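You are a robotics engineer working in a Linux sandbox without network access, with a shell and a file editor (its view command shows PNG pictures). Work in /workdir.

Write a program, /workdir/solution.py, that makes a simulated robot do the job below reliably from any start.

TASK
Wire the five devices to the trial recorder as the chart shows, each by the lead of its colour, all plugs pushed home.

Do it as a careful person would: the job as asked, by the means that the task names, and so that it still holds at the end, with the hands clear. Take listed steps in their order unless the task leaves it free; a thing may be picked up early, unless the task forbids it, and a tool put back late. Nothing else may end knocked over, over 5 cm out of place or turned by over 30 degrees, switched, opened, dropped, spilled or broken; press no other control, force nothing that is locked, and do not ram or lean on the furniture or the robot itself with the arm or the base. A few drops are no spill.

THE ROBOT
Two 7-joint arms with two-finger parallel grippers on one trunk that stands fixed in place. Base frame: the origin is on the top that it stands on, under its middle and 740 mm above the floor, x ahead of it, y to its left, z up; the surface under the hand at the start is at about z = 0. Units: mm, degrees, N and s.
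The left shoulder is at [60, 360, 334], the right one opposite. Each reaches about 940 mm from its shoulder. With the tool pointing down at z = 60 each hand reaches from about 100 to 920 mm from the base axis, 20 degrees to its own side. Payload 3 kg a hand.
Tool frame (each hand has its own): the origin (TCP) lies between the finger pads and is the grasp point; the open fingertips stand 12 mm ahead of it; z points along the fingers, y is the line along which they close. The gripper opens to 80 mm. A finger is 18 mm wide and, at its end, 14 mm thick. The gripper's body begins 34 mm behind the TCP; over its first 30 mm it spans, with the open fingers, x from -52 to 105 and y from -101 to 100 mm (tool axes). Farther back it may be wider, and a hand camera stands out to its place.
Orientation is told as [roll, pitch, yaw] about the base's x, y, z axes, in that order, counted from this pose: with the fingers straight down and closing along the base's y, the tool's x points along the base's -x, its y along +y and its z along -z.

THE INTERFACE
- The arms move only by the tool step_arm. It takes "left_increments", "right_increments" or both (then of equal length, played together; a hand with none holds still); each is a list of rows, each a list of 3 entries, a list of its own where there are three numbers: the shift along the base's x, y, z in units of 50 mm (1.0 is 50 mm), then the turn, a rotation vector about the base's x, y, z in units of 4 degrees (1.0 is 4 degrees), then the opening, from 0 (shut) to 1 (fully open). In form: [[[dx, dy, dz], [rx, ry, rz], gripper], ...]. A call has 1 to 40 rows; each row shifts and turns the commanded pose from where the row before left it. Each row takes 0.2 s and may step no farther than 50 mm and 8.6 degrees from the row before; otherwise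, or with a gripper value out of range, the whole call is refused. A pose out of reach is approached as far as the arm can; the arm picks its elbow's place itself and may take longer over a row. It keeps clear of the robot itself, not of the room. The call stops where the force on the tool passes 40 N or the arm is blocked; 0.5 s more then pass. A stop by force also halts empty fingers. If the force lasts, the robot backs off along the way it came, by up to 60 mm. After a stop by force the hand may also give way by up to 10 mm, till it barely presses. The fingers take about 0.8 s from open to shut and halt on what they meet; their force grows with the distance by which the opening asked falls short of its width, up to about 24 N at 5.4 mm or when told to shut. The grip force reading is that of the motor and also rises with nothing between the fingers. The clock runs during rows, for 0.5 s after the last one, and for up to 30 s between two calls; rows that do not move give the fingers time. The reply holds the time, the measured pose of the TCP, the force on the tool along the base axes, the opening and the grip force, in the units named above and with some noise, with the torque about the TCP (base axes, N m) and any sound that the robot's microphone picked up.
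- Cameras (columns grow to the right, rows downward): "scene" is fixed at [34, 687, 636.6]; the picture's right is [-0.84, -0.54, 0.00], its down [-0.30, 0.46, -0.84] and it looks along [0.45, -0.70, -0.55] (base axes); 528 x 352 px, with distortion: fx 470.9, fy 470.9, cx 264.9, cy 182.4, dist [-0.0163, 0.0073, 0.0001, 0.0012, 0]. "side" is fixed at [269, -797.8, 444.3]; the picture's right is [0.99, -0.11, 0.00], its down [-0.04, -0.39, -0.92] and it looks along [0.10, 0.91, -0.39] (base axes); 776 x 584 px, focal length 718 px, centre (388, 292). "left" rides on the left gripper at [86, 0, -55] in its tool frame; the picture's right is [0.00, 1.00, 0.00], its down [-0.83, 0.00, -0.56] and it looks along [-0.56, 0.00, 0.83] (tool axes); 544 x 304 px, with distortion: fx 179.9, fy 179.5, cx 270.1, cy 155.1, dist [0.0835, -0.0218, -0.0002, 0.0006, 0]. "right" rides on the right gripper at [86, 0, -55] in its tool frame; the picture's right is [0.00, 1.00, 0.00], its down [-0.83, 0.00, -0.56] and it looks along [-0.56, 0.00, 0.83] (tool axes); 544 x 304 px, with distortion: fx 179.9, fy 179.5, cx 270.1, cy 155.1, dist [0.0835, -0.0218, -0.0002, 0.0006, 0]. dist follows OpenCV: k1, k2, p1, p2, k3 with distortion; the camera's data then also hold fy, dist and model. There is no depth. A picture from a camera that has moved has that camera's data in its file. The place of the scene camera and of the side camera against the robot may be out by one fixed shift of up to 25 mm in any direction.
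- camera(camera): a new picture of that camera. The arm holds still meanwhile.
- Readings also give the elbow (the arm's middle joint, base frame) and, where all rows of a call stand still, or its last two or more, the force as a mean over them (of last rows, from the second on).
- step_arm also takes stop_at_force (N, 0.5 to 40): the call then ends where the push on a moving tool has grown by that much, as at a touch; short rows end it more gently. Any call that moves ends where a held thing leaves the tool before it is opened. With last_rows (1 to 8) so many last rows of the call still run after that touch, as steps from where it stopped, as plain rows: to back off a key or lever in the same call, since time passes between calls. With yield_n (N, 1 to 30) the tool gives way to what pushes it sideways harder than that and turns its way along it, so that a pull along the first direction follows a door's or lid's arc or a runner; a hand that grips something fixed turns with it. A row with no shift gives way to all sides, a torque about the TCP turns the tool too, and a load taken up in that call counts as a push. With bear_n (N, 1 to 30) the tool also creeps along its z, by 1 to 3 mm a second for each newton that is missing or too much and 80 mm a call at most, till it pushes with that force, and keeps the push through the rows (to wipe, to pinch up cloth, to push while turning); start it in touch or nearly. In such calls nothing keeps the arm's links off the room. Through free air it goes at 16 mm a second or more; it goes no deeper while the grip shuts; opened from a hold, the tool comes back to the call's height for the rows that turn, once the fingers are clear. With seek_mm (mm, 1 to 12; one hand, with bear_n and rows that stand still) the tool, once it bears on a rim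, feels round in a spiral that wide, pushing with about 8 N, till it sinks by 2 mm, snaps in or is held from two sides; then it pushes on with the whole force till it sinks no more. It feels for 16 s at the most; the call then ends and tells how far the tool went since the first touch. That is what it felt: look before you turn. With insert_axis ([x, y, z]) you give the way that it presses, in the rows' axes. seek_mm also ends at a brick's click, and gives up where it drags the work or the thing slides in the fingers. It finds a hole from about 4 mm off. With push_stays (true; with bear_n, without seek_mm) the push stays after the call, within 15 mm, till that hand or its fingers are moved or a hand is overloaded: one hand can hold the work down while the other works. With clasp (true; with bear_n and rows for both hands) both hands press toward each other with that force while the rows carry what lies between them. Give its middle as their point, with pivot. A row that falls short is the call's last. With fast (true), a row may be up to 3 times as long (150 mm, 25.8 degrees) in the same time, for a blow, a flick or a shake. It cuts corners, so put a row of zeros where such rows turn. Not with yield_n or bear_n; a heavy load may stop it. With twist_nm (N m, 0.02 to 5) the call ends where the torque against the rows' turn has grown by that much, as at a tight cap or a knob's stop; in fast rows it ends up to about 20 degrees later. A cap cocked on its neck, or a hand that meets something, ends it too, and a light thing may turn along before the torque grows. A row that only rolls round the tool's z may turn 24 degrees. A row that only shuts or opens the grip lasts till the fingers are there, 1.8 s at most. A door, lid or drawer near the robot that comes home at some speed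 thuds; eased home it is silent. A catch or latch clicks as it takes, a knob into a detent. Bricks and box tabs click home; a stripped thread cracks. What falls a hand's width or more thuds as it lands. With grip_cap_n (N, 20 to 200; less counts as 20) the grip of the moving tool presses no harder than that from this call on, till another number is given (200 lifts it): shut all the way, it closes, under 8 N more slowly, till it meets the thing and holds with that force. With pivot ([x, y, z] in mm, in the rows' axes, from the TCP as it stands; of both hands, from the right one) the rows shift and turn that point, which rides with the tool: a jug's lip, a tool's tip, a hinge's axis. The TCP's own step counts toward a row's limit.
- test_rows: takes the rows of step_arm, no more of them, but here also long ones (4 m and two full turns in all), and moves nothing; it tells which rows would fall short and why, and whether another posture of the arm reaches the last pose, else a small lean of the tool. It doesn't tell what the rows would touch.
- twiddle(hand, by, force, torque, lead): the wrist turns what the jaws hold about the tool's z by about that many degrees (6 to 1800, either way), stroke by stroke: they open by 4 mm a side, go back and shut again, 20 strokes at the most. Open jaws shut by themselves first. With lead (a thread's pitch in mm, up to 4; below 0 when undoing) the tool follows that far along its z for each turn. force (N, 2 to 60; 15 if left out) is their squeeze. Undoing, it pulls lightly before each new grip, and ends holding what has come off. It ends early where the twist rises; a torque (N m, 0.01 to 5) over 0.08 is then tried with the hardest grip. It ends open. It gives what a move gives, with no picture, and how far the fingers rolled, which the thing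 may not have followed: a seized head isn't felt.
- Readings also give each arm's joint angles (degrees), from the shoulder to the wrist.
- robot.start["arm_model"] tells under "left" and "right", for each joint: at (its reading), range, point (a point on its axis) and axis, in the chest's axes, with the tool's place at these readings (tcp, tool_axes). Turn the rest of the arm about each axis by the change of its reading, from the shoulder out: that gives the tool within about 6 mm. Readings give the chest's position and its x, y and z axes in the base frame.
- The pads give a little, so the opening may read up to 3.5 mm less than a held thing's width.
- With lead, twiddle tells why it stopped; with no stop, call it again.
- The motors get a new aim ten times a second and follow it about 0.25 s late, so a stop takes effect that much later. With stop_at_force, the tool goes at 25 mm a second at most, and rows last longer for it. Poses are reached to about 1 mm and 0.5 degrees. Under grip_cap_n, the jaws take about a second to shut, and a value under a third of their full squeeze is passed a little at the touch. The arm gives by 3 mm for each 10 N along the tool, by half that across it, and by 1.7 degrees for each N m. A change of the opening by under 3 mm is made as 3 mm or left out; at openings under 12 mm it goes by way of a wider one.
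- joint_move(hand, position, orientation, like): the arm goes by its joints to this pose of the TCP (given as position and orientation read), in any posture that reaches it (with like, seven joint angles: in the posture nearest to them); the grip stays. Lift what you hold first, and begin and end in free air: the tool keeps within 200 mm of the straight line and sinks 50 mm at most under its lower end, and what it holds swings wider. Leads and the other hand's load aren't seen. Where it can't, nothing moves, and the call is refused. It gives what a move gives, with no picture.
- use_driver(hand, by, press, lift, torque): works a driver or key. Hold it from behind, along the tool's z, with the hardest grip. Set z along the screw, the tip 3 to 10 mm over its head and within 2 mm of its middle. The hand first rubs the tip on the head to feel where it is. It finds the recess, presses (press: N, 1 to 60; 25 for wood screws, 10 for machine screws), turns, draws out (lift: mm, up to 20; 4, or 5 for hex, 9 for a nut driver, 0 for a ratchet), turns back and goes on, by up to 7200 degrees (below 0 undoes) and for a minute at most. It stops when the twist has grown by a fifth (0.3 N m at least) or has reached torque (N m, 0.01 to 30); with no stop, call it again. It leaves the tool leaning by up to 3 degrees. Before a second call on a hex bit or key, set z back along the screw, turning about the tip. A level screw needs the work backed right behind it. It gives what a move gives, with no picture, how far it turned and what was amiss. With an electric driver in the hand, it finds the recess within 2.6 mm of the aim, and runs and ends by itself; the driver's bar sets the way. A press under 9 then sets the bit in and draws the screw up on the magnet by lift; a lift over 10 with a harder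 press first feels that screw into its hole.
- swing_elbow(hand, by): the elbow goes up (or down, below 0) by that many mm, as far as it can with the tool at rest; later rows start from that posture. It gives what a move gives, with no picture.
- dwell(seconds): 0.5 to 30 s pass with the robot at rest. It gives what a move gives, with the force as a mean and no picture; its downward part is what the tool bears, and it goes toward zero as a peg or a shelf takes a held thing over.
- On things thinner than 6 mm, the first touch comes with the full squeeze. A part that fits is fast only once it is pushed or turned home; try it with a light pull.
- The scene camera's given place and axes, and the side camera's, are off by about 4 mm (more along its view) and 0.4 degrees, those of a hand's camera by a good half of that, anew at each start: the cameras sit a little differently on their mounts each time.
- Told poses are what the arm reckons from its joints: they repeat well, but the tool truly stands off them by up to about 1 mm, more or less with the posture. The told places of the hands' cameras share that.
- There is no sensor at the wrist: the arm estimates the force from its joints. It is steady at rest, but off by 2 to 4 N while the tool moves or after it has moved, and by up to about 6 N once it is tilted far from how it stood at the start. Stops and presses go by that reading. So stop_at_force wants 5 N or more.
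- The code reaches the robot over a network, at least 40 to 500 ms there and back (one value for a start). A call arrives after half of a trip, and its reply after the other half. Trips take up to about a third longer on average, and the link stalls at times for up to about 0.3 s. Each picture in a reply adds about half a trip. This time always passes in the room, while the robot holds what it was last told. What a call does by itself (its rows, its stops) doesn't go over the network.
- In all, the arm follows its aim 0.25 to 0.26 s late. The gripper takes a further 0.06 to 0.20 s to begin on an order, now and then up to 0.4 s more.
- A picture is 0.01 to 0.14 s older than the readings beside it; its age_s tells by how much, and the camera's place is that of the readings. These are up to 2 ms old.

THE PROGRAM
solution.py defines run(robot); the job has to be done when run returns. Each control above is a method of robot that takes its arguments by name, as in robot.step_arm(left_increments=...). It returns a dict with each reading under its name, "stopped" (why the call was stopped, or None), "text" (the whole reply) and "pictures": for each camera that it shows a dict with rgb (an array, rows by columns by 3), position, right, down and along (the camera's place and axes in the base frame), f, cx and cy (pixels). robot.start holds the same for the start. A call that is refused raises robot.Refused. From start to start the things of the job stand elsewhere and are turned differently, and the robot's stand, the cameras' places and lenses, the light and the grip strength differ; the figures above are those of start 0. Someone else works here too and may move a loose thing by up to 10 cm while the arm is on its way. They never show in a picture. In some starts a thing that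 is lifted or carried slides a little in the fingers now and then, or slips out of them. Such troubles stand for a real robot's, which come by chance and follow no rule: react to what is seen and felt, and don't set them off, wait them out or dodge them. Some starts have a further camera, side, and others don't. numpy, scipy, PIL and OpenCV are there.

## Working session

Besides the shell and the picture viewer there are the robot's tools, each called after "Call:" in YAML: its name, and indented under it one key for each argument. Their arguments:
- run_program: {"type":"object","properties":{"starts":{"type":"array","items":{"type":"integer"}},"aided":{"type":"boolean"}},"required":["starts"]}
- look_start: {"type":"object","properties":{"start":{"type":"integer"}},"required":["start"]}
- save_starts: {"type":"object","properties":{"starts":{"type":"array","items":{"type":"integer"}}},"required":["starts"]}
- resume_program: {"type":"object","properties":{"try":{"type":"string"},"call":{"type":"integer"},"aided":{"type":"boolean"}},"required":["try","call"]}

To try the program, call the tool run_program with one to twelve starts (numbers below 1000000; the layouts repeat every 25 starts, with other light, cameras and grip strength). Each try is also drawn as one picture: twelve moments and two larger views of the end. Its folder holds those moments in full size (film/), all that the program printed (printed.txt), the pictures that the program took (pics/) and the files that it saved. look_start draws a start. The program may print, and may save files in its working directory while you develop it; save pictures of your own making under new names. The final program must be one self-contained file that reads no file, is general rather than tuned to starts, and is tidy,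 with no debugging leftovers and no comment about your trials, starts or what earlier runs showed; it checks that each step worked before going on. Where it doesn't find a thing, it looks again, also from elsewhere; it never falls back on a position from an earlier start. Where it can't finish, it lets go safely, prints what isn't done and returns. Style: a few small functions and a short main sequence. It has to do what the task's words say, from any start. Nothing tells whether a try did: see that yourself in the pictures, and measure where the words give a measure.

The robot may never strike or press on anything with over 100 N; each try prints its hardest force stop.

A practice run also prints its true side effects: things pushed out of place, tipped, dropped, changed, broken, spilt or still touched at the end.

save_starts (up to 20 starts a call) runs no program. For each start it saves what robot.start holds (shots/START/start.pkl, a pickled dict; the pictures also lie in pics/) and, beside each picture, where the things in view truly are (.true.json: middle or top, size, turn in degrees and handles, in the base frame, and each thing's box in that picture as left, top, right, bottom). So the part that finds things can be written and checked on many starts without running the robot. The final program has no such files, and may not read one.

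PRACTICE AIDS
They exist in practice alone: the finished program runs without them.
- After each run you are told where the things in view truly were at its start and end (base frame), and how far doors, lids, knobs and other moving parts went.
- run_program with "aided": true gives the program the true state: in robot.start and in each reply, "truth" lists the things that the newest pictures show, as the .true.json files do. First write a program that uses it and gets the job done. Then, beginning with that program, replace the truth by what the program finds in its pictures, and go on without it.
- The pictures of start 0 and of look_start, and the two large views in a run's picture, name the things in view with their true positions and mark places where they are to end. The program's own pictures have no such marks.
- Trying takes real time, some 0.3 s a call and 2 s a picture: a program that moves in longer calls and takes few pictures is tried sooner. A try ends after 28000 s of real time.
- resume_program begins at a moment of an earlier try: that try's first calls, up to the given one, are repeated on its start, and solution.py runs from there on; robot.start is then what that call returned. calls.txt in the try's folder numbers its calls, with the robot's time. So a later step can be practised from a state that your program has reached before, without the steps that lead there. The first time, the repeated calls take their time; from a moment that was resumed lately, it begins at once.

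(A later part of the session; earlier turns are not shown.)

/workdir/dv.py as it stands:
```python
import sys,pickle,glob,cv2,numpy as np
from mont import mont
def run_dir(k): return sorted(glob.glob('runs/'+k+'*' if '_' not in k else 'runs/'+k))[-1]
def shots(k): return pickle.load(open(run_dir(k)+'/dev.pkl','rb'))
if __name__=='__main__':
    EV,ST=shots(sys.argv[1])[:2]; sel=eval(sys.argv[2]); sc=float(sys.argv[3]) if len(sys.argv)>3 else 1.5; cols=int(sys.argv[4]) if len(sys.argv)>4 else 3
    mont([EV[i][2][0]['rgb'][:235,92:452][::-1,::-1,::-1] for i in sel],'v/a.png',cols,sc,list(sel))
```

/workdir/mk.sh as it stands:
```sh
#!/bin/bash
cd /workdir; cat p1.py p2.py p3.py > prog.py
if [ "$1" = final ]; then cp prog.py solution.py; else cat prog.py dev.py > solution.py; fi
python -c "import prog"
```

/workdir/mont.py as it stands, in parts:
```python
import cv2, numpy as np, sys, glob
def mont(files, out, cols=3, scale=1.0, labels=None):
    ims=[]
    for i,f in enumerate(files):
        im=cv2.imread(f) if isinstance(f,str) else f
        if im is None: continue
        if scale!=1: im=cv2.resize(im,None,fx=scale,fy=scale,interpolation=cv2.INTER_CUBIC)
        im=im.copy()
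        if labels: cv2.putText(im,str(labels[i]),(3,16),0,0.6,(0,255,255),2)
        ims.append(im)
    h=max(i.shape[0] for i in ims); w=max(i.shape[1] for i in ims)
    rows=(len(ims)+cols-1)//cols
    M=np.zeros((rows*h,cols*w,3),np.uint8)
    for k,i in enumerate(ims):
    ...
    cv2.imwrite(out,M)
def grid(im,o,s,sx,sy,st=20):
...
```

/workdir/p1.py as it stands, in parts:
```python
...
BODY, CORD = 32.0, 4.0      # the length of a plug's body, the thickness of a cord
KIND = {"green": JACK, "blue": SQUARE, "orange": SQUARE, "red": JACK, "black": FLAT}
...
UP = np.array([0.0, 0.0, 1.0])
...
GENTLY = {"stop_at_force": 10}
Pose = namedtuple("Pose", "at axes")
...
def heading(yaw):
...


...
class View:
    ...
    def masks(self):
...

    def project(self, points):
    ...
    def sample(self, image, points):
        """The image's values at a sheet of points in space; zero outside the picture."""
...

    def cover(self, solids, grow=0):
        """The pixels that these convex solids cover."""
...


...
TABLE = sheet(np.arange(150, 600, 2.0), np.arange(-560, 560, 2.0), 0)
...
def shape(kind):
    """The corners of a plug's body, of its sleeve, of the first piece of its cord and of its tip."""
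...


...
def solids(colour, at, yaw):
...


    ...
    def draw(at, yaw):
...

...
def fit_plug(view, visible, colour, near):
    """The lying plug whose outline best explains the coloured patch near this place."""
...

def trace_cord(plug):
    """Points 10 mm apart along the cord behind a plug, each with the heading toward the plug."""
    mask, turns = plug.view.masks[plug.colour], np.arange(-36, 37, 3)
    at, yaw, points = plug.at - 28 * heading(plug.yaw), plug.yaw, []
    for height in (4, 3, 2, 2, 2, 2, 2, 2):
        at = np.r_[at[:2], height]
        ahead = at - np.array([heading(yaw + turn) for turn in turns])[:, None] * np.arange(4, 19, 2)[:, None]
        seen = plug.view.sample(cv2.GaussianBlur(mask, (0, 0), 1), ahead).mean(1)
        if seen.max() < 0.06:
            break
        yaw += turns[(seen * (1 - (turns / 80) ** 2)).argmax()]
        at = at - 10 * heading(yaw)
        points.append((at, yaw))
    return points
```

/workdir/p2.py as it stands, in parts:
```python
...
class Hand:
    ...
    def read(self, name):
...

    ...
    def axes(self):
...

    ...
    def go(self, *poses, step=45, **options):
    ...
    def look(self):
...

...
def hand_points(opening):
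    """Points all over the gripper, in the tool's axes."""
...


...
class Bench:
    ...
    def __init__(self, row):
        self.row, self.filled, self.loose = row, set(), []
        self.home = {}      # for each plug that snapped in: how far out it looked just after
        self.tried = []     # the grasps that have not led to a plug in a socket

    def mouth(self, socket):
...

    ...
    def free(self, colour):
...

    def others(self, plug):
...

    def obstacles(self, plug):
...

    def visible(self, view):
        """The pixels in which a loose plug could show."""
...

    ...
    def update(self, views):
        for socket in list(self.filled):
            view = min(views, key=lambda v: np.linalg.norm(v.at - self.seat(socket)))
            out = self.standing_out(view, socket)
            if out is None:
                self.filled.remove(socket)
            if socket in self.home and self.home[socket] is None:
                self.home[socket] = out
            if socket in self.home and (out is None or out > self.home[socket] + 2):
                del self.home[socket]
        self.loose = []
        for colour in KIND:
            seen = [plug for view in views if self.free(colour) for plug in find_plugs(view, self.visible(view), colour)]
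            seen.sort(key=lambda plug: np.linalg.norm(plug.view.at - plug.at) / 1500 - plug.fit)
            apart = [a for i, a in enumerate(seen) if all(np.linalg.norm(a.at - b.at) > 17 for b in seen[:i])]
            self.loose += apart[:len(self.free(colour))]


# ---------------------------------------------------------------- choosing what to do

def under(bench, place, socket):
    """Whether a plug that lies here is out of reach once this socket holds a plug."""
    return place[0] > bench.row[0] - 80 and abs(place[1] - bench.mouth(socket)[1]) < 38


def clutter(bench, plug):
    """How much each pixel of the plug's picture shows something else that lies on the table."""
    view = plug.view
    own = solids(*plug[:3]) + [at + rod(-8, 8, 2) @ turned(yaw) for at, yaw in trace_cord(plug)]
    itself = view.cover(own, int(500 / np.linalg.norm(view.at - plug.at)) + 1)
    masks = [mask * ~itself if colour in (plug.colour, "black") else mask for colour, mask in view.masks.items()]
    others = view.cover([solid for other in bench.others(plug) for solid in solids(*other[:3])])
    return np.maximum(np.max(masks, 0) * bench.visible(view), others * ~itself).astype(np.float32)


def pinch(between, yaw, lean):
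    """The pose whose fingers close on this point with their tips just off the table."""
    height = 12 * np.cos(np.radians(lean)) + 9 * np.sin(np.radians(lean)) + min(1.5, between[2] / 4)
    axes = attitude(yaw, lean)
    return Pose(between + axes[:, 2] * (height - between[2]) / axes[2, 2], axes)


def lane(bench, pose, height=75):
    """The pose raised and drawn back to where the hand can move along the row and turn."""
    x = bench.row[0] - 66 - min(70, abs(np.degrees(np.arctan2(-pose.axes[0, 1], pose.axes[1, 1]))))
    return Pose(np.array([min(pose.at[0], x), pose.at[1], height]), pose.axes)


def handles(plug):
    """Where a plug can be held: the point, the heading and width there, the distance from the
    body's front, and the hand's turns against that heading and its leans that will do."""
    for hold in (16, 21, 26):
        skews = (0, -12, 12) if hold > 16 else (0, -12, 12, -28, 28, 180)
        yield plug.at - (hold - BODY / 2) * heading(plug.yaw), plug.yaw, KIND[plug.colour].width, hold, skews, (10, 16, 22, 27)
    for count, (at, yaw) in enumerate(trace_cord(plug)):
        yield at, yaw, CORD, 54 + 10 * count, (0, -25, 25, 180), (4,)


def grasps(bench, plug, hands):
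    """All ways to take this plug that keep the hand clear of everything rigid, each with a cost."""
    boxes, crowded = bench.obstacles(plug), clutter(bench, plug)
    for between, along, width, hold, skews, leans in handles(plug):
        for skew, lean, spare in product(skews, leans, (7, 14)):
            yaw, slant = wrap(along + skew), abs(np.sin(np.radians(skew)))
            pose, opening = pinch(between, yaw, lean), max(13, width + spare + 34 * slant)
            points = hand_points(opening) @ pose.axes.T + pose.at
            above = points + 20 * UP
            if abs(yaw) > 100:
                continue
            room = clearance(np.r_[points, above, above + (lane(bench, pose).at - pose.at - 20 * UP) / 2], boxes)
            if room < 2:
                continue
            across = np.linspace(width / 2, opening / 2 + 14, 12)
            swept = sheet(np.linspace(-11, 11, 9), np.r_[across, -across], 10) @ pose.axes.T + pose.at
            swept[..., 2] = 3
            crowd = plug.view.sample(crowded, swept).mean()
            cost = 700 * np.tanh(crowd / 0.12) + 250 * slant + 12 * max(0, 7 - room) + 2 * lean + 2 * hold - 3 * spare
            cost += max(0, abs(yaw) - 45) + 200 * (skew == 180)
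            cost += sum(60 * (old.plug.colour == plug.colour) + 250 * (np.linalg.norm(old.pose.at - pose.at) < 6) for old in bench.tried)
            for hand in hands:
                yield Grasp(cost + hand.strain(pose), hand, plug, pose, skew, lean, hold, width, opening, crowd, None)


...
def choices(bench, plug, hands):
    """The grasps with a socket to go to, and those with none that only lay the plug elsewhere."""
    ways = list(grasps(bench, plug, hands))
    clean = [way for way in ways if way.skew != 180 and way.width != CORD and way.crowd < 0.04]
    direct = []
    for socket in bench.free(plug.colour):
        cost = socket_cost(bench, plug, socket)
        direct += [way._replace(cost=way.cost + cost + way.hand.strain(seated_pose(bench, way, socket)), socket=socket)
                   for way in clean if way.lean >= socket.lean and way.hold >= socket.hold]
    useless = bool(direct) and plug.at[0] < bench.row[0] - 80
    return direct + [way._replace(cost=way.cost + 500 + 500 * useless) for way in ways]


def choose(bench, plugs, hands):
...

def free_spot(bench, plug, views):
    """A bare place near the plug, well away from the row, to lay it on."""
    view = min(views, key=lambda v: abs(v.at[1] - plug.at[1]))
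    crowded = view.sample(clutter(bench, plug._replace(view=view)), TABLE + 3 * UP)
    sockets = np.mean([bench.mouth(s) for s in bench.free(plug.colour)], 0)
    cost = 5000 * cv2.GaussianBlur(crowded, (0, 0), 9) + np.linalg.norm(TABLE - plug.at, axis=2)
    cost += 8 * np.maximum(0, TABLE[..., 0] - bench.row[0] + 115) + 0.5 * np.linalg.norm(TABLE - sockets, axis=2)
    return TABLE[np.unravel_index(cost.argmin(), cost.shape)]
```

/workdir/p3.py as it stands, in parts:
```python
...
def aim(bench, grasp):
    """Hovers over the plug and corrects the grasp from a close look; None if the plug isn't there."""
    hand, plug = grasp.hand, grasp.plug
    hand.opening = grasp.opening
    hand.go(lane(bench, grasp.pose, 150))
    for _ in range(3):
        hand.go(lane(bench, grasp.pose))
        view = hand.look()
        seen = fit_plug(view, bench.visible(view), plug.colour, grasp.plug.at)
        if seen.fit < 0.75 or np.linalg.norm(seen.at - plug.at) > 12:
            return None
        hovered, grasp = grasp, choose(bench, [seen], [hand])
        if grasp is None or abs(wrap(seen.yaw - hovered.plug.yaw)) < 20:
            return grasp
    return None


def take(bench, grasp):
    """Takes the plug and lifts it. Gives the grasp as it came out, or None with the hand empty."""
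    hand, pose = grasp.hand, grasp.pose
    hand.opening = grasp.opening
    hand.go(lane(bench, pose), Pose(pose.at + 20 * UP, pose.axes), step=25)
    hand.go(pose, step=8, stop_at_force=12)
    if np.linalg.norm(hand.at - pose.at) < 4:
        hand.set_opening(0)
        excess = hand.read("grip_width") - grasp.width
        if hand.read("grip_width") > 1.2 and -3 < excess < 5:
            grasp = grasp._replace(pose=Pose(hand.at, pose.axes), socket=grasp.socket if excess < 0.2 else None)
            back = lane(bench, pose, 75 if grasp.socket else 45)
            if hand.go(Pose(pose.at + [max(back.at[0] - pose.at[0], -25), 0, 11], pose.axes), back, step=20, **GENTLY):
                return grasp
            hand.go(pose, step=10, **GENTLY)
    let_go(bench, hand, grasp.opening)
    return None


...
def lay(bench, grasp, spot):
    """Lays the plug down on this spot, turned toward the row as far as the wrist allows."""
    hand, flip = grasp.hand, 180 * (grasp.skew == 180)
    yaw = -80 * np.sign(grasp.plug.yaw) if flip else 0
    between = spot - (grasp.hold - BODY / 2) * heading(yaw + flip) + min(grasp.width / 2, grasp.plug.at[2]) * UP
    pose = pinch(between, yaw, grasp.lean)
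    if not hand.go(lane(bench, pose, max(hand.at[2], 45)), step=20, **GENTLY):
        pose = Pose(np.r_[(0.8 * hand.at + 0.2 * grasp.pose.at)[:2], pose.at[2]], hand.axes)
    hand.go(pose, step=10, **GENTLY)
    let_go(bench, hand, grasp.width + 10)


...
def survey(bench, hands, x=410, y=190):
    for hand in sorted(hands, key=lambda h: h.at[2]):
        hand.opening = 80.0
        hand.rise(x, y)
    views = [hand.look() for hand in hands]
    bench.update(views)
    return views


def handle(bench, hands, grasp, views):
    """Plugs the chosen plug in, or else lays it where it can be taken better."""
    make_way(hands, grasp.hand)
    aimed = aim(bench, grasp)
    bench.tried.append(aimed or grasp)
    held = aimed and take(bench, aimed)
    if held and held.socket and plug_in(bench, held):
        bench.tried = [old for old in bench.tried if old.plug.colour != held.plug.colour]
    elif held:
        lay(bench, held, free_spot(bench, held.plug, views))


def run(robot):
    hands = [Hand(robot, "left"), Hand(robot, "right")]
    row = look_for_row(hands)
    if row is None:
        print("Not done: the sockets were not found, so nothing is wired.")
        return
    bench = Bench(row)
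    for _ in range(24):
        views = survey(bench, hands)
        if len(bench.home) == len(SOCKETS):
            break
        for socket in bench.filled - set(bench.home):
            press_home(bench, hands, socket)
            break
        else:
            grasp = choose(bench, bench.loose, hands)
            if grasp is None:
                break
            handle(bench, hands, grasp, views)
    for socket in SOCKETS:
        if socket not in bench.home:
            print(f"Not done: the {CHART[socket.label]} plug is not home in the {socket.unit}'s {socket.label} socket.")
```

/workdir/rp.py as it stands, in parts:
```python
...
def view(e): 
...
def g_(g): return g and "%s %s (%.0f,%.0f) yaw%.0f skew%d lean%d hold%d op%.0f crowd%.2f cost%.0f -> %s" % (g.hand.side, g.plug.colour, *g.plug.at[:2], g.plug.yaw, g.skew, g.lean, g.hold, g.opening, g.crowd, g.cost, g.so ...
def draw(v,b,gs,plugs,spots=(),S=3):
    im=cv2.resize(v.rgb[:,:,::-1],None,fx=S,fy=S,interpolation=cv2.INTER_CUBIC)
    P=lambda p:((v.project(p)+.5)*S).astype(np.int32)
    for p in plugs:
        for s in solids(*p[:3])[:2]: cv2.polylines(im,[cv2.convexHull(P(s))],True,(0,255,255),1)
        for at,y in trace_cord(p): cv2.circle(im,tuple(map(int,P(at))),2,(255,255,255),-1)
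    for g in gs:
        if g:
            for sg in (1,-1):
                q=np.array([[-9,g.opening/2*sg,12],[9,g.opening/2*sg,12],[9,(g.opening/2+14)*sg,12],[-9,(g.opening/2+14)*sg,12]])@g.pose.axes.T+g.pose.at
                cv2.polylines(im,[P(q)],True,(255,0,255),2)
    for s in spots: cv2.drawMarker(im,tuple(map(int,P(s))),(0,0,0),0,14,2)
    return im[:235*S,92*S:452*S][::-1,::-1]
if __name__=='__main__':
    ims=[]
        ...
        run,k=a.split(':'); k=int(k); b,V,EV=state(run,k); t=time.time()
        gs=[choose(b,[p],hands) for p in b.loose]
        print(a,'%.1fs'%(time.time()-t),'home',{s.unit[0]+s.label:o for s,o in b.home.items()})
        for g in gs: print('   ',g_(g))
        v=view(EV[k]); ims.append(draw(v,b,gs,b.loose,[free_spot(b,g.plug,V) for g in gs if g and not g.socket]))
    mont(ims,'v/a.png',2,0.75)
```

View /workdir/v/a.png

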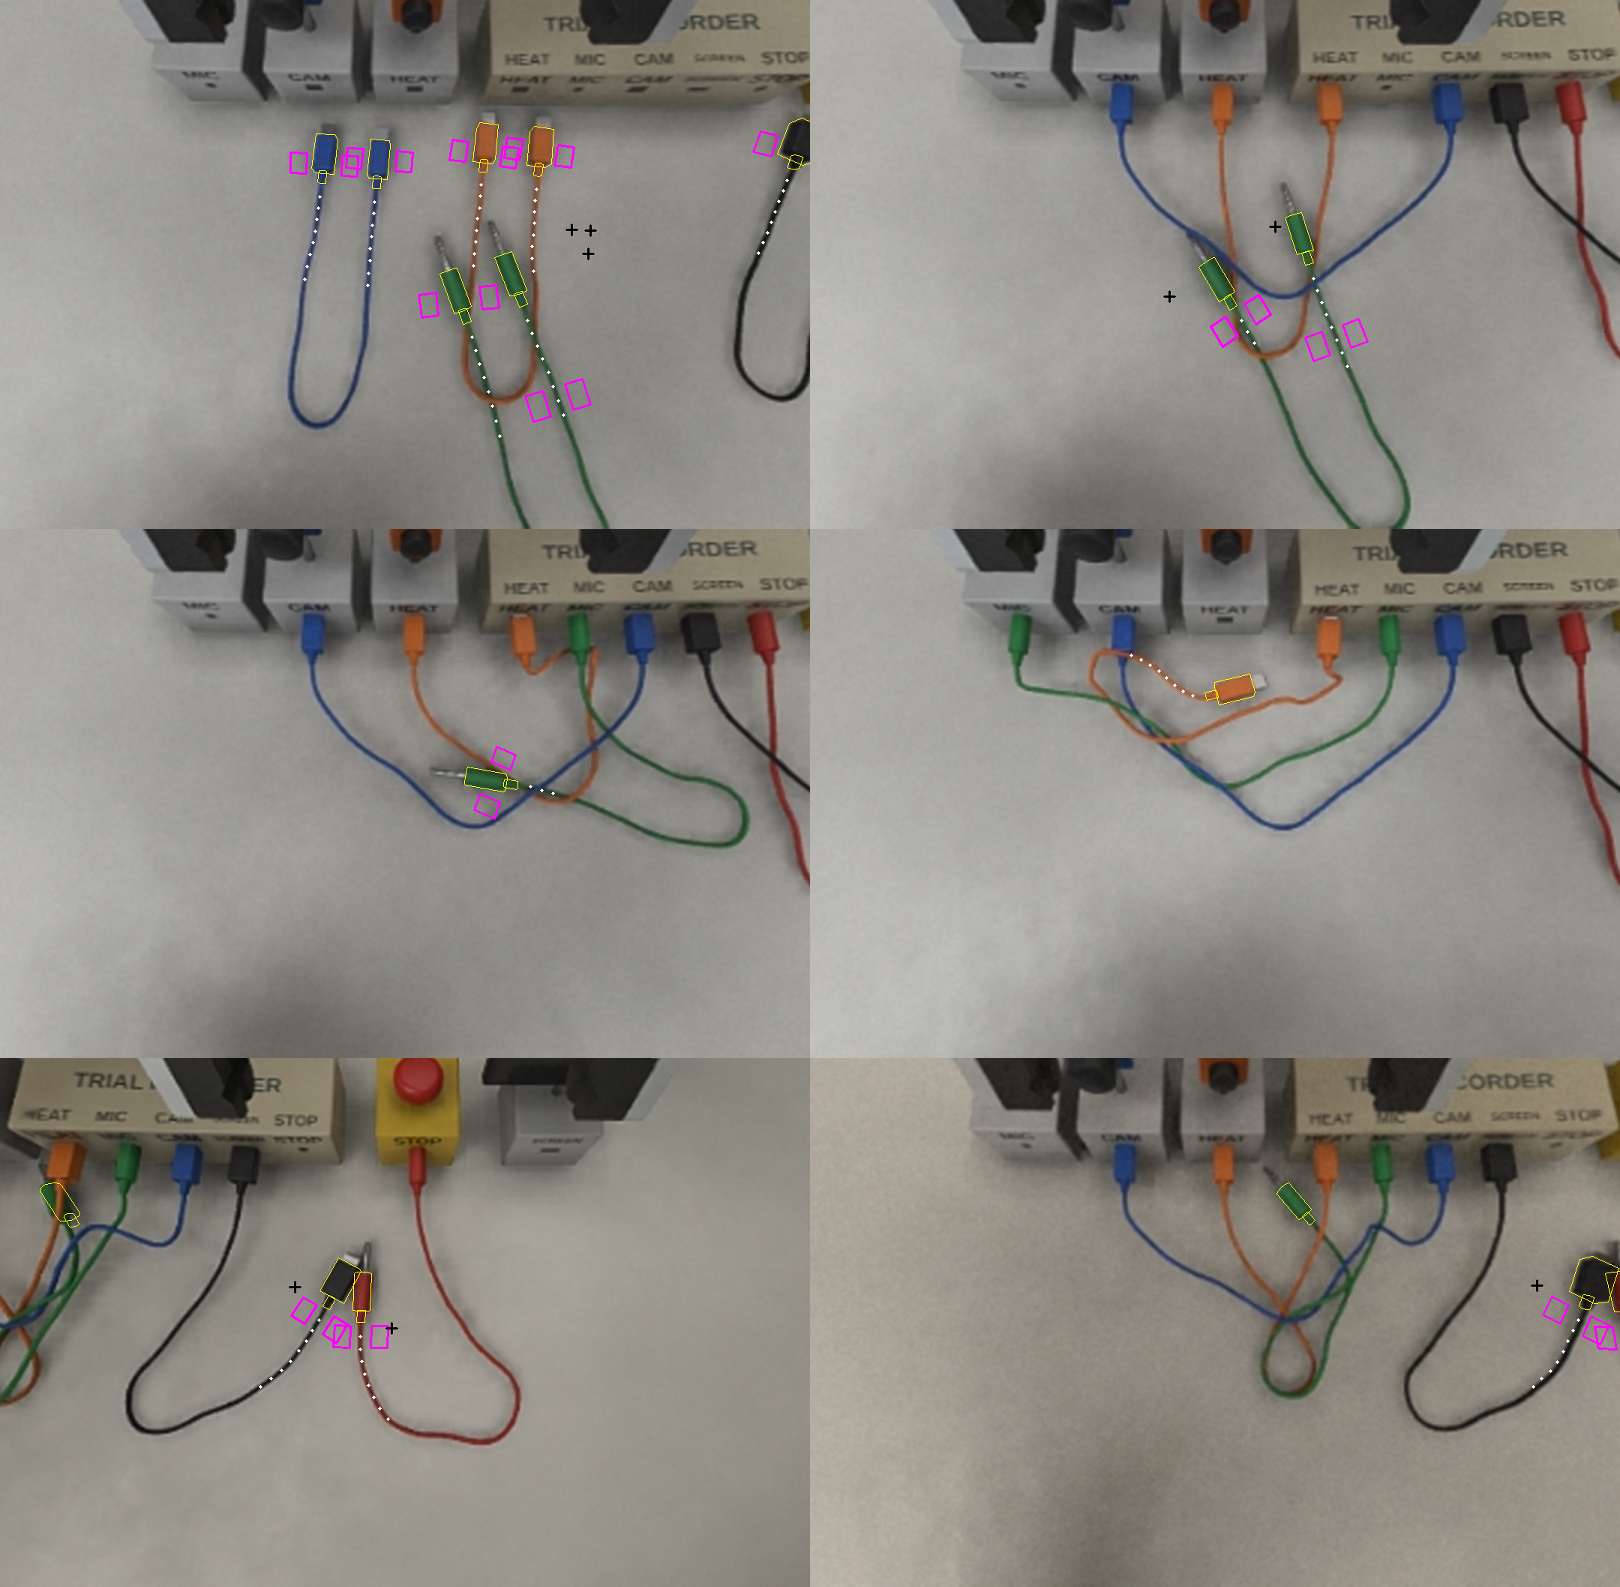

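```bash
cd /workdir; python - <<'E'
s=open('p1.py').read()
i=s.index('def trace_cord')
s=s[:i]+'''def trace_cord(plug):
    """The points of the cord behind a plug that show, each with its heading toward the plug and
    its distance from the body's front."""
    mask, turns = cv2.GaussianBlur(plug.view.masks[plug.colour], (0, 0), 0.8), np.arange(-36, 37, 3)
    at, yaw, points, misses = plug.at - 28 * heading(plug.yaw), plug.yaw, [], 0
    for distance in range(54, 150, 10):
        at = np.r_[at[:2], 3.5 if distance < 70 else CORD / 2]
        ahead = at - np.array([heading(yaw + turn) for turn in turns])[:, None] * np.arange(4, 19, 2)[:, None]
        seen = plug.view.sample(mask, ahead).mean(1)
        yaw += turns[((seen + 0.02) * (1 - (turns / 80) ** 2)).argmax()]
        at = at - 10 * heading(yaw)
        misses = misses + 1 if seen.max() < 0.05 else 0
        if misses > 2:
            break
        if not misses:
            points.append((at, yaw, distance))
    return points
'''
open('p1.py','w').write(s)
s=open('p2.py').read()
s=s.replace('for at, yaw in trace_cord(plug)]','for at, yaw, _ in trace_cord(plug)]')
s=s.replace('''    for count, (at, yaw) in enumerate(trace_cord(plug)):
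        yield at, yaw, CORD, 54 + 10 * count, (0, -25, 25, 180), (4,)''','''    for at, yaw, hold in trace_cord(plug):
        yield at, yaw, CORD, hold, (0, -25, 25, -50, 50, 180), (6,)''')
s=s.replace('plug.at) / 1500','plug.at) / 500').replace('60 * (old.plug','25 * (old.plug').replace('way.crowd < 0.04','way.crowd < 0.03')
s=s.replace('''            points = hand_points(opening) @ pose.axes.T + pose.at
            above = points + 20 * UP
            if abs(yaw) > 100:
                continue
''','''            if abs(yaw) > 100:
                continue
            points = hand_points(opening) @ pose.axes.T + pose.at
            above = points + 20 * UP
''')
open('p2.py','w').write(s)
s=open('p3.py').read()
s=s.replace('''    hand, flip = grasp.hand, 180 * (grasp.skew == 180)
    yaw = -80 * np.sign(grasp.plug.yaw) if flip else 0
    between = spot - (grasp.hold - BODY / 2) * heading(yaw + flip) + min(grasp.width / 2, grasp.plug.at[2]) * UP
''','''    hand, flip = grasp.hand, 180 * (grasp.skew == 180)
    yaw = -80 * np.sign(grasp.plug.yaw) if flip else 0
    between = spot - min(grasp.hold - BODY / 2, 100) * heading(yaw + flip) + min(grasp.width / 2, grasp.plug.at[2]) * UP
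''')
open('p3.py','w').write(s)
s=open('rp.py').read()
s=s.replace('for at,y in trace','for at,y,_ in trace')
s=s.replace('''        gs=[choose''','''        if EV[k][2][1][2]<200:
            v=view(EV[k]); c=EV[k][2][1]; p=min(b.loose,key=lambda p:np.linalg.norm((p.at-c)[:2])); p=fit_plug(v,b.visible(v),p.colour,p.at); g=choose(b,[p],hands)
            print(a,p.fit,g_(g)); ims.append(draw(v,b,[g],[p])); continue
        gs=[choose''')
open('rp.py','w').write(s)
E
./mk.sh; python rp.py 012_start0:34 012_start0:43 012_start0:44 012_start8:38 012_start8:31 012_start8:37
```

```text
012_start0:34 0.9384208264950245 left green (389,121) yaw15 skew0 lean6 hold104 op18 crowd0.00 cost691 -> None
012_start0:43 0.9368799535341056 left green (376,128) yaw80 skew0 lean6 hold114 op18 crowd0.00 cost740 -> None
012_start0:44 0.2s home {'rHEAT': np.float64(2.0), 'rMIC': np.float64(0.0), 'dMIC': np.float64(-1.5), 'rSTOP': np.float64(-1.5), 'rSCREEN': np.float64(-2.0), 'dSTOP': np.float64(-4.0), 'dSCREEN': np.float64(-2.0), 'rCAM': np.float64(0.5), 'dCAM': np.float64(-3.0)}
    None
012_start8:38 0.7s home {'dHEAT': np.float64(-0.5), 'rHEAT': np.float64(-2.5), 'dSTOP': np.float64(-2.5), 'rMIC': np.float64(-0.5), 'rSCREEN': np.float64(-0.5), 'dCAM': np.float64(-1.0), 'rCAM': np.float64(0.0)}
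    left green (470,118) yaw37 skew0 lean6 hold74 op13 crowd0.04 cost910 -> None
    right red (389,-148) yaw-1 skew0 lean6 hold54 op18 crowd0.00 cost589 -> None
    right black (399,-130) yaw-28 skew0 lean6 hold54 op18 crowd0.00 cost590 -> None
012_start8:31 0.9209649063406129 left green (409,70) yaw-6 skew-12 lean10 hold26 op36 crowd0.04 cost842 -> None
012_start8:37 0.9639052518852126 right red (388,-148) yaw-1 skew0 lean6 hold54 op18 crowd0.00 cost589 -> None
```

View /workdir/v/a.png

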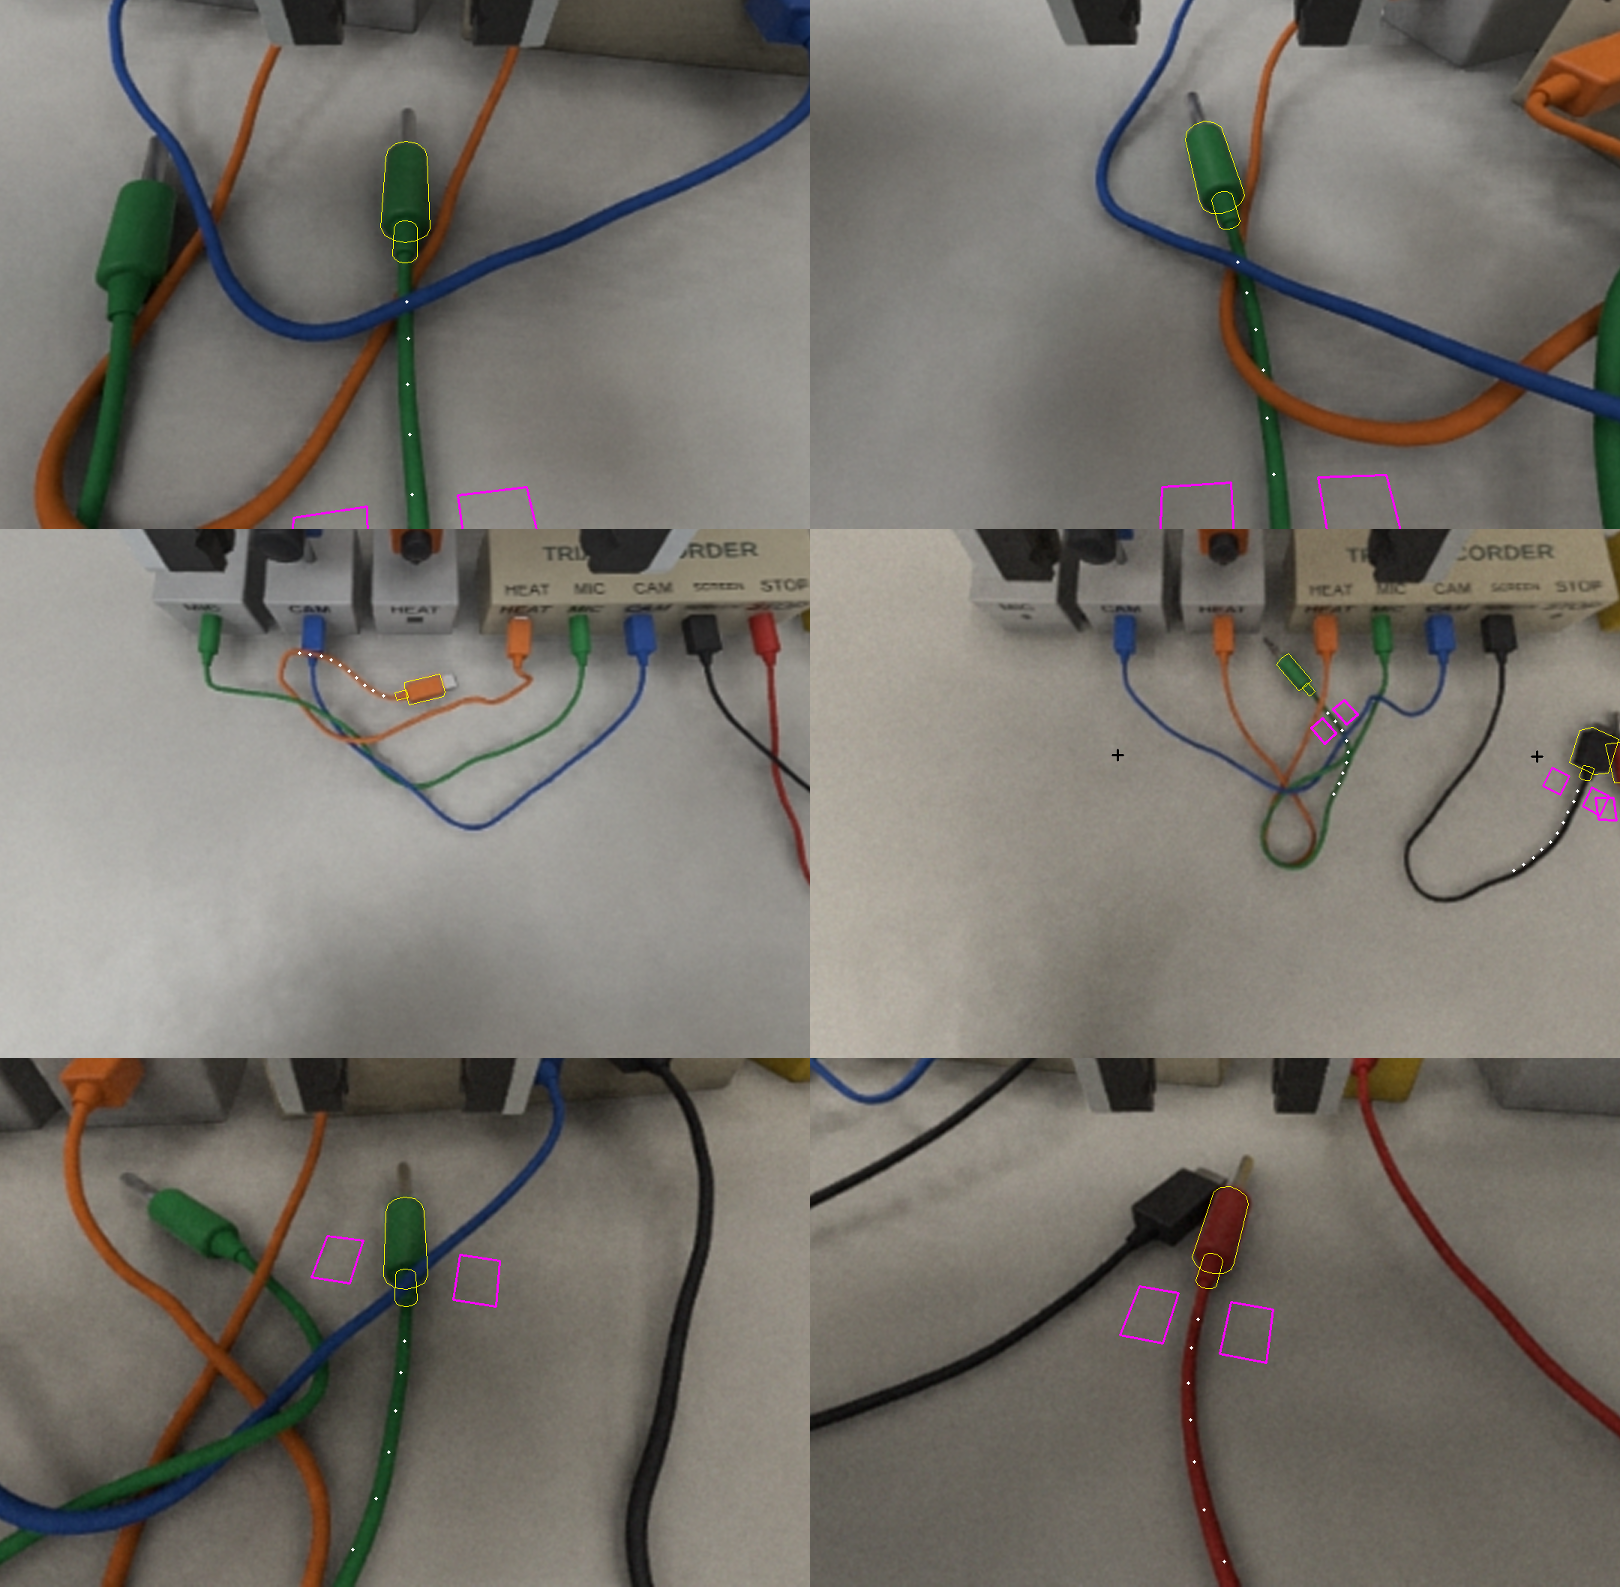

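```bash
cd /workdir; python - <<'E'
s=open('p2.py').read()
i=s.index('def clutter'); j=s.index('def pinch')
s=s[:i]+'''def on_table(chart, points):
    """The values of a map of the table under these points."""
    cells = (points[..., :2] - TABLE[0, 0, :2]) / 2
    return map_coordinates(chart, np.moveaxis(cells, -1, 0), order=1)


'''+s[j:]
s=s.replace('''            self.loose += apart[:len(self.free(colour))]
''','''            self.loose += apart[:len(self.free(colour))]
        self.views = views
        self.map_cords(views)

    def map_cords(self, views):
        """For each lead, a map of where its cord lies or hangs, as far as all these views agree."""
        heights = np.arange(3, 34, 6)
        votes = {colour: np.full((len(heights), *TABLE.shape[:2]), np.nan, np.float32) for colour in KIND}
        for view in views:
            visible, grow = self.visible(view), 2 if view.at[2] > 200 else 5
            plugs = view.cover([solid for plug in self.loose for solid in solids(*plug[:3])], grow)
            places = [view.project(TABLE + height * UP).astype(np.float32) for height in heights]
            for colour, mask in view.masks.items():
                seen = cv2.dilate(np.clip(mask * (2.5 if colour == "black" else 6) - 0.3, 0, 1), np.ones((2, 2)))
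                own = view.cover([solid for plug in self.loose if plug.colour == colour for solid in solids(*plug[:3])], grow)
                seen[~visible | own | plugs & ((seen < 0.5) | (colour == "black"))] = np.nan
                for layer, uv in zip(votes[colour], places):
                    np.fmin(layer, cv2.remap(seen, uv, None, cv2.INTER_NEAREST, borderValue=np.nan), out=layer)
        self.cords = {colour: np.nan_to_num(layers[:1 if len(self.free(colour)) == 2 else None]).max(0)
                      for colour, layers in votes.items()}

    def clutter(self, plug, with_own_cord):
        """A map of what else there is on the table."""
        chart = np.max([cord for colour, cord in self.cords.items() if with_own_cord or colour != plug.colour], 0)
        for other in self.others(plug):
            for solid in solids(*other[:3]):
                cells = (solid[:, 1::-1] - TABLE[0, 0, 1::-1]) / 2
                cv2.fillConvexPoly(chart, cv2.convexHull(cells.round().astype(np.int32)), 1)
        return chart
''')
s=s.replace('self.row, self.filled, self.loose = row, set(), []','self.row, self.filled, self.loose, self.views, self.cords = row, set(), [], [], {}')
s=s.replace('''    boxes, crowded = bench.obstacles(plug), clutter(bench, plug)
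    for between, along, width, hold, skews, leans in handles(plug):
''','''    boxes = bench.obstacles(plug)
    for between, along, width, hold, skews, leans in handles(plug):
        crowded = bench.clutter(plug, width != CORD)
''')
s=s.replace('''            swept[..., 2] = 3
            crowd = plug.view.sample(crowded, swept).mean()
''','''            crowd = on_table(crowded, swept).mean()
''')
i=s.index('def free_spot')
s=s[:i]+'''def free_spot(bench, plug):
    """A bare place near the plug, well away from the row, to lay it on."""
    sockets = np.mean([bench.mouth(s) for s in bench.free(plug.colour)], 0)
    cost = 3000 * cv2.GaussianBlur(bench.clutter(plug, False), (0, 0), 9) + np.linalg.norm(TABLE - plug.at, axis=2)
    cost += 8 * np.maximum(0, TABLE[..., 0] - bench.row[0] + 115) + 0.5 * np.linalg.norm(TABLE - sockets, axis=2)
    return TABLE[np.unravel_index(cost.argmin(), cost.shape)]


def way_out(bench, grasp):
    """How to draw the plug out from under cords and seated plugs before it is lifted."""
    plug, reach = grasp.plug, BODY / 2 + KIND[grasp.plug.colour].tip
    ahead = plug.at + np.linspace(0, reach, 12)[:, None] * heading(plug.yaw)
    covered = on_table(bench.clutter(plug, False), ahead).max() > 0.5 or any(under(bench, ahead[-1], s) for s in bench.filled)
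    back = 0 if grasp.skew == 180 else reach + 5 if covered else 8
    return Pose(grasp.pose.at - back * np.r_[grasp.pose.axes[1, 1], -grasp.pose.axes[0, 1], 0] + 8 * UP, grasp.pose.axes)
'''
open('p2.py','w').write(s)
s=open('p3.py').read()
s=s.replace('''        hovered, grasp = grasp,''','''        bench.loose = bench.others(plug) + [seen]
        bench.map_cords(bench.views + [view])
        hovered, grasp = grasp,''')
s=s.replace('''            back = lane(bench, pose, 75 if grasp.socket else 45)
            if hand.go(Pose(pose.at + [max(back.at[0] - pose.at[0], -25), 0, 11], pose.axes), back, step=20, **GENTLY):
''','''            out = way_out(bench, grasp)
            if hand.go(out, lane(bench, out, 70 if grasp.socket else 45), step=20, **GENTLY):
''')
s=s.replace('free_spot(bench, held.plug, views)','free_spot(bench, held.plug)').replace('''    views = [hand.look() for hand in hands]
    bench.update(views)
    return views
''','''    bench.update([hand.look() for hand in hands])
''').replace('views = survey','survey').replace('grasp, views)','grasp)')
open('p3.py','w').write(s)
s=open('rp.py').read()
s=s.replace('free_spot(b,g.plug,V)','free_spot(b,g.plug)').replace('g=choose(b,[p],hands)\n','b.loose=b.others(p)+[p]; b.map_cords(V+[v]); g=choose(b,[p],hands)\n')
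s=s.replace("ims.append(draw(v,b,[g],[p])); continue","ims.append(draw(v,b,[g],[p])); ims.append(cmap(b,p.at[1])); continue").replace("not g.socket]))","not g.socket])); ims.append(cmap(b,v.at[1]))")
s=s.replace("if __name__",'''def cmap(b,y):
    im=np.full((*TABLE.shape[:2],3),255.)
    for c,col in dict(green=(0,200,0),blue=(255,0,0),orange=(0,160,255),red=(0,0,255),black=(0,0,0)).items():
        m=b.cords[c][...,None]; im=im*(1-m)+m*np.array(col)
    j=int(np.clip((y+560)/2,135,425)); return cv2.resize(im[10:186,j-135:j+135][::-1,::-1].astype(np.uint8),None,fx=4,fy=4,interpolation=0)
if __name__''').replace("mont(ims,'v/a.png',2,0.75)","mont(ims,'v/a.png',4 if len(ims)>6 else 2,0.45 if len(ims)>6 else 0.7)")
open('rp.py','w').write(s)
E
./mk.sh; python rp.py 012_start0:8 012_start0:32 012_start0:34 012_start0:43 012_start8:38 012_start8:31 012_start8:39 012_start8:37
```

```text
012_start0:8 2.3s home {}
    left green (357,104) yaw19 skew0 lean6 hold114 op18 crowd0.01 cost767 -> None
    left green (343,149) yaw19 skew0 lean6 hold124 op18 crowd0.01 cost806 -> None
    left blue (454,214) yaw-4 skew0 lean10 hold16 op31 crowd0.00 cost345 -> recCAM
    left blue (459,262) yaw-3 skew0 lean22 hold26 op31 crowd0.00 cost286 -> devCAM
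    left orange (470,119) yaw-7 skew0 lean16 hold26 op31 crowd0.00 cost554 -> None
    left orange (466,71) yaw-8 skew0 lean16 hold21 op31 crowd0.00 cost546 -> None
    right red (373,-290) yaw-35 skew0 lean10 hold16 op29 crowd0.00 cost393 -> recSTOP
    right red (400,-250) yaw-35 skew0 lean10 hold16 op29 crowd0.00 cost120 -> recSTOP
    right black (452,-190) yaw-27 skew0 lean22 hold16 op35 crowd0.00 cost325 -> devSCREEN
    right black (474,-147) yaw-26 skew12 lean22 hold16 op35 crowd0.00 cost222 -> recSCREEN
012_start0:32 0.5s home {'rHEAT': np.float64(-1.0), 'rSTOP': np.float64(-1.5), 'rSCREEN': np.float64(-2.0), 'dHEAT': np.float64(0.0), 'dSTOP': np.float64(-3.5), 'dSCREEN': np.float64(-1.5), 'rCAM': np.float64(1.0), 'dCAM': np.float64(-1.0)}
    left green (350,189) yaw32 skew0 lean6 hold114 op18 crowd0.01 cost771 -> None
    left green (388,119) yaw15 skew0 lean6 hold104 op18 crowd0.01 cost732 -> None
012_start0:34 0.9384208264950245 left green (389,121) yaw15 skew0 lean6 hold104 op18 crowd0.01 cost742 -> None
012_start0:43 0.9368799535341056 left green (376,128) yaw80 skew0 lean6 hold114 op18 crowd0.00 cost757 -> None
012_start8:38 0.5s home {'dHEAT': np.float64(-0.5), 'rHEAT': np.float64(-2.5), 'dSTOP': np.float64(-2.5), 'rMIC': np.float64(-0.5), 'rSCREEN': np.float64(-0.5), 'dCAM': np.float64(-1.0), 'rCAM': np.float64(0.0)}
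    left green (470,118) yaw37 skew0 lean6 hold144 op13 crowd0.02 cost906 -> None
    right red (389,-148) yaw-1 skew0 lean6 hold54 op18 crowd0.00 cost589 -> None
    right black (399,-130) yaw-28 skew0 lean6 hold54 op18 crowd0.00 cost590 -> None
012_start8:31 0.9209649063406129 left green (409,70) yaw-6 skew0 lean6 hold74 op13 crowd0.07 cost1002 -> None
012_start8:39 0.6s home {'dHEAT': np.float64(-0.5), 'rHEAT': np.float64(-2.5), 'dSTOP': np.float64(-2.5), 'rMIC': np.float64(-0.5), 'rSCREEN': np.float64(-0.5), 'dCAM': np.float64(-1.0), 'rCAM': np.float64(0.0)}
    left green (470,118) yaw37 skew0 lean6 hold144 op13 crowd0.02 cost906 -> None
    right red (389,-148) yaw-1 skew0 lean6 hold54 op18 crowd0.00 cost589 -> None
    right black (399,-130) yaw-28 skew0 lean6 hold54 op18 crowd0.00 cost590 -> None
012_start8:37 0.9639052518852126 right red (388,-148) yaw-1 skew0 lean6 hold54 op18 crowd0.00 cost589 -> None
```

View /workdir/v/a.png

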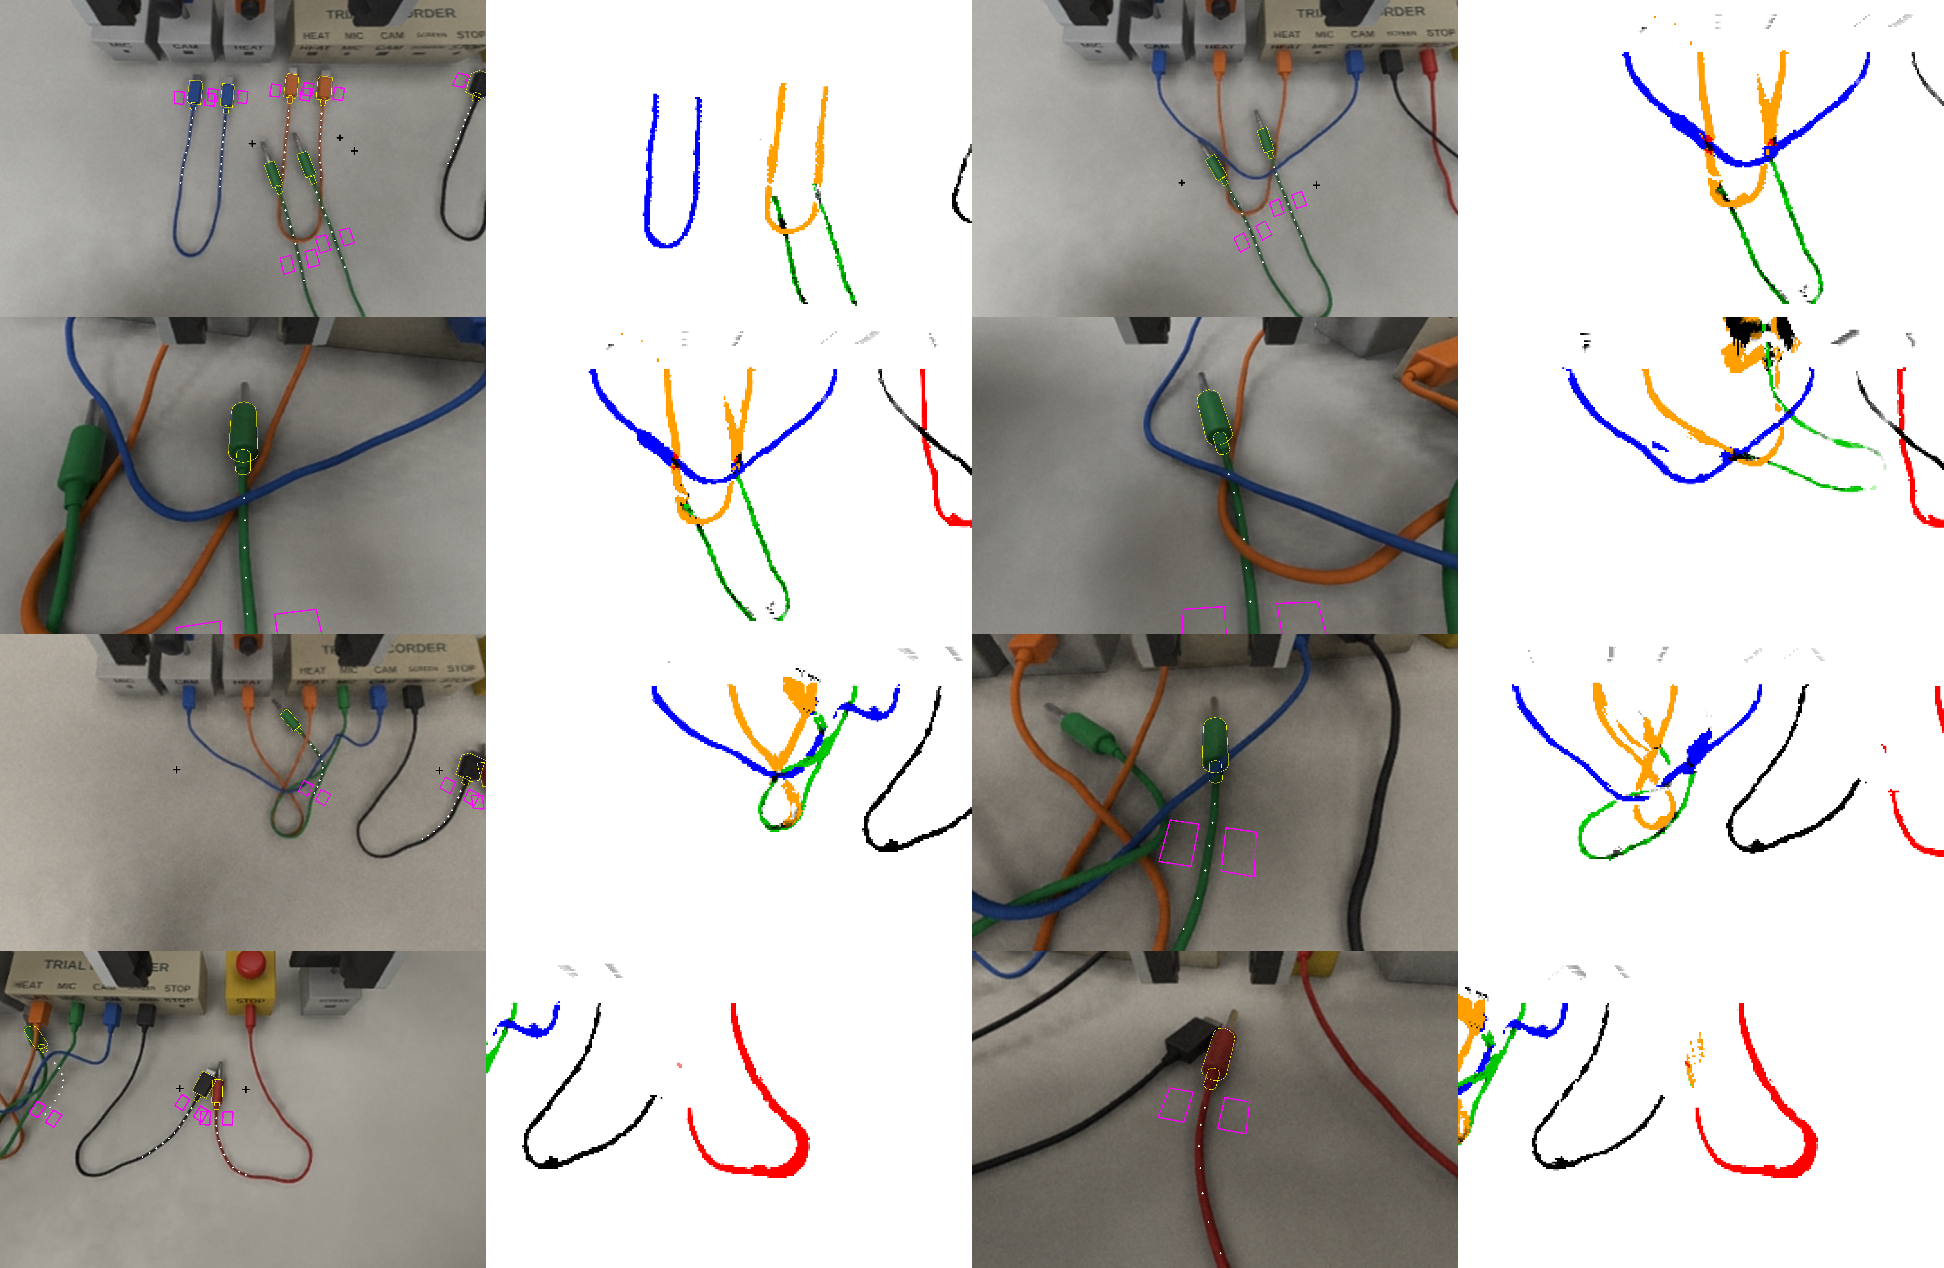

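```bash
cd /workdir; python - <<'E'
s=open('p2.py').read()
s=s.replace('''            visible, grow = self.visible(view), 2 if view.at[2] > 200 else 5
''','''            visible, close = self.visible(view), view.at[2] < 200
            grow = 5 if close else 2
''')
s=s.replace('''                seen = cv2.dilate(np.clip(mask * (2.5 if colour == "black" else 6) - 0.3, 0, 1), np.ones((2, 2)))
''','''                seen = 2 * cv2.medianBlur(mask, 5) - 0.7 if close else mask * (2.5 if colour == "black" else 6) - 0.3
                seen = cv2.dilate(seen.clip(0, 1), np.ones((3, 3) if close else (2, 2)))
''')
open('p2.py','w').write(s)
E
./mk.sh; python rp.py 012_start0:34 012_start0:10 012_start0:16 012_start0:28 012_start8:37 012_start8:13 012_start8:34
```

```text
012_start0:34 0.9384208264950245 left green (389,121) yaw15 skew0 lean6 hold104 op18 crowd0.01 cost731 -> None
012_start0:10 0.9516597161245789 left blue (460,264) yaw-5 skew0 lean22 hold26 op31 crowd0.00 cost285 -> devCAM
012_start0:16 0.9482726433551121 left orange (472,121) yaw-7 skew0 lean16 hold26 op31 crowd0.00 cost199 -> devHEAT
012_start0:28 0.9675566190678858 right black (476,-153) yaw12 skew0 lean22 hold26 op35 crowd0.00 cost80 -> recSCREEN
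012_start8:37 0.9639052518852126 right red (388,-148) yaw-1 skew0 lean6 hold54 op18 crowd0.00 cost589 -> None
012_start8:13 0.9675412477676587 left orange (473,55) yaw-10 skew0 lean16 hold26 op31 crowd0.00 cost239 -> devHEAT
012_start8:34 0.9366686444479861 left green (463,45) yaw-3 skew0 lean27 hold21 op29 crowd0.00 cost385 -> recMIC
```

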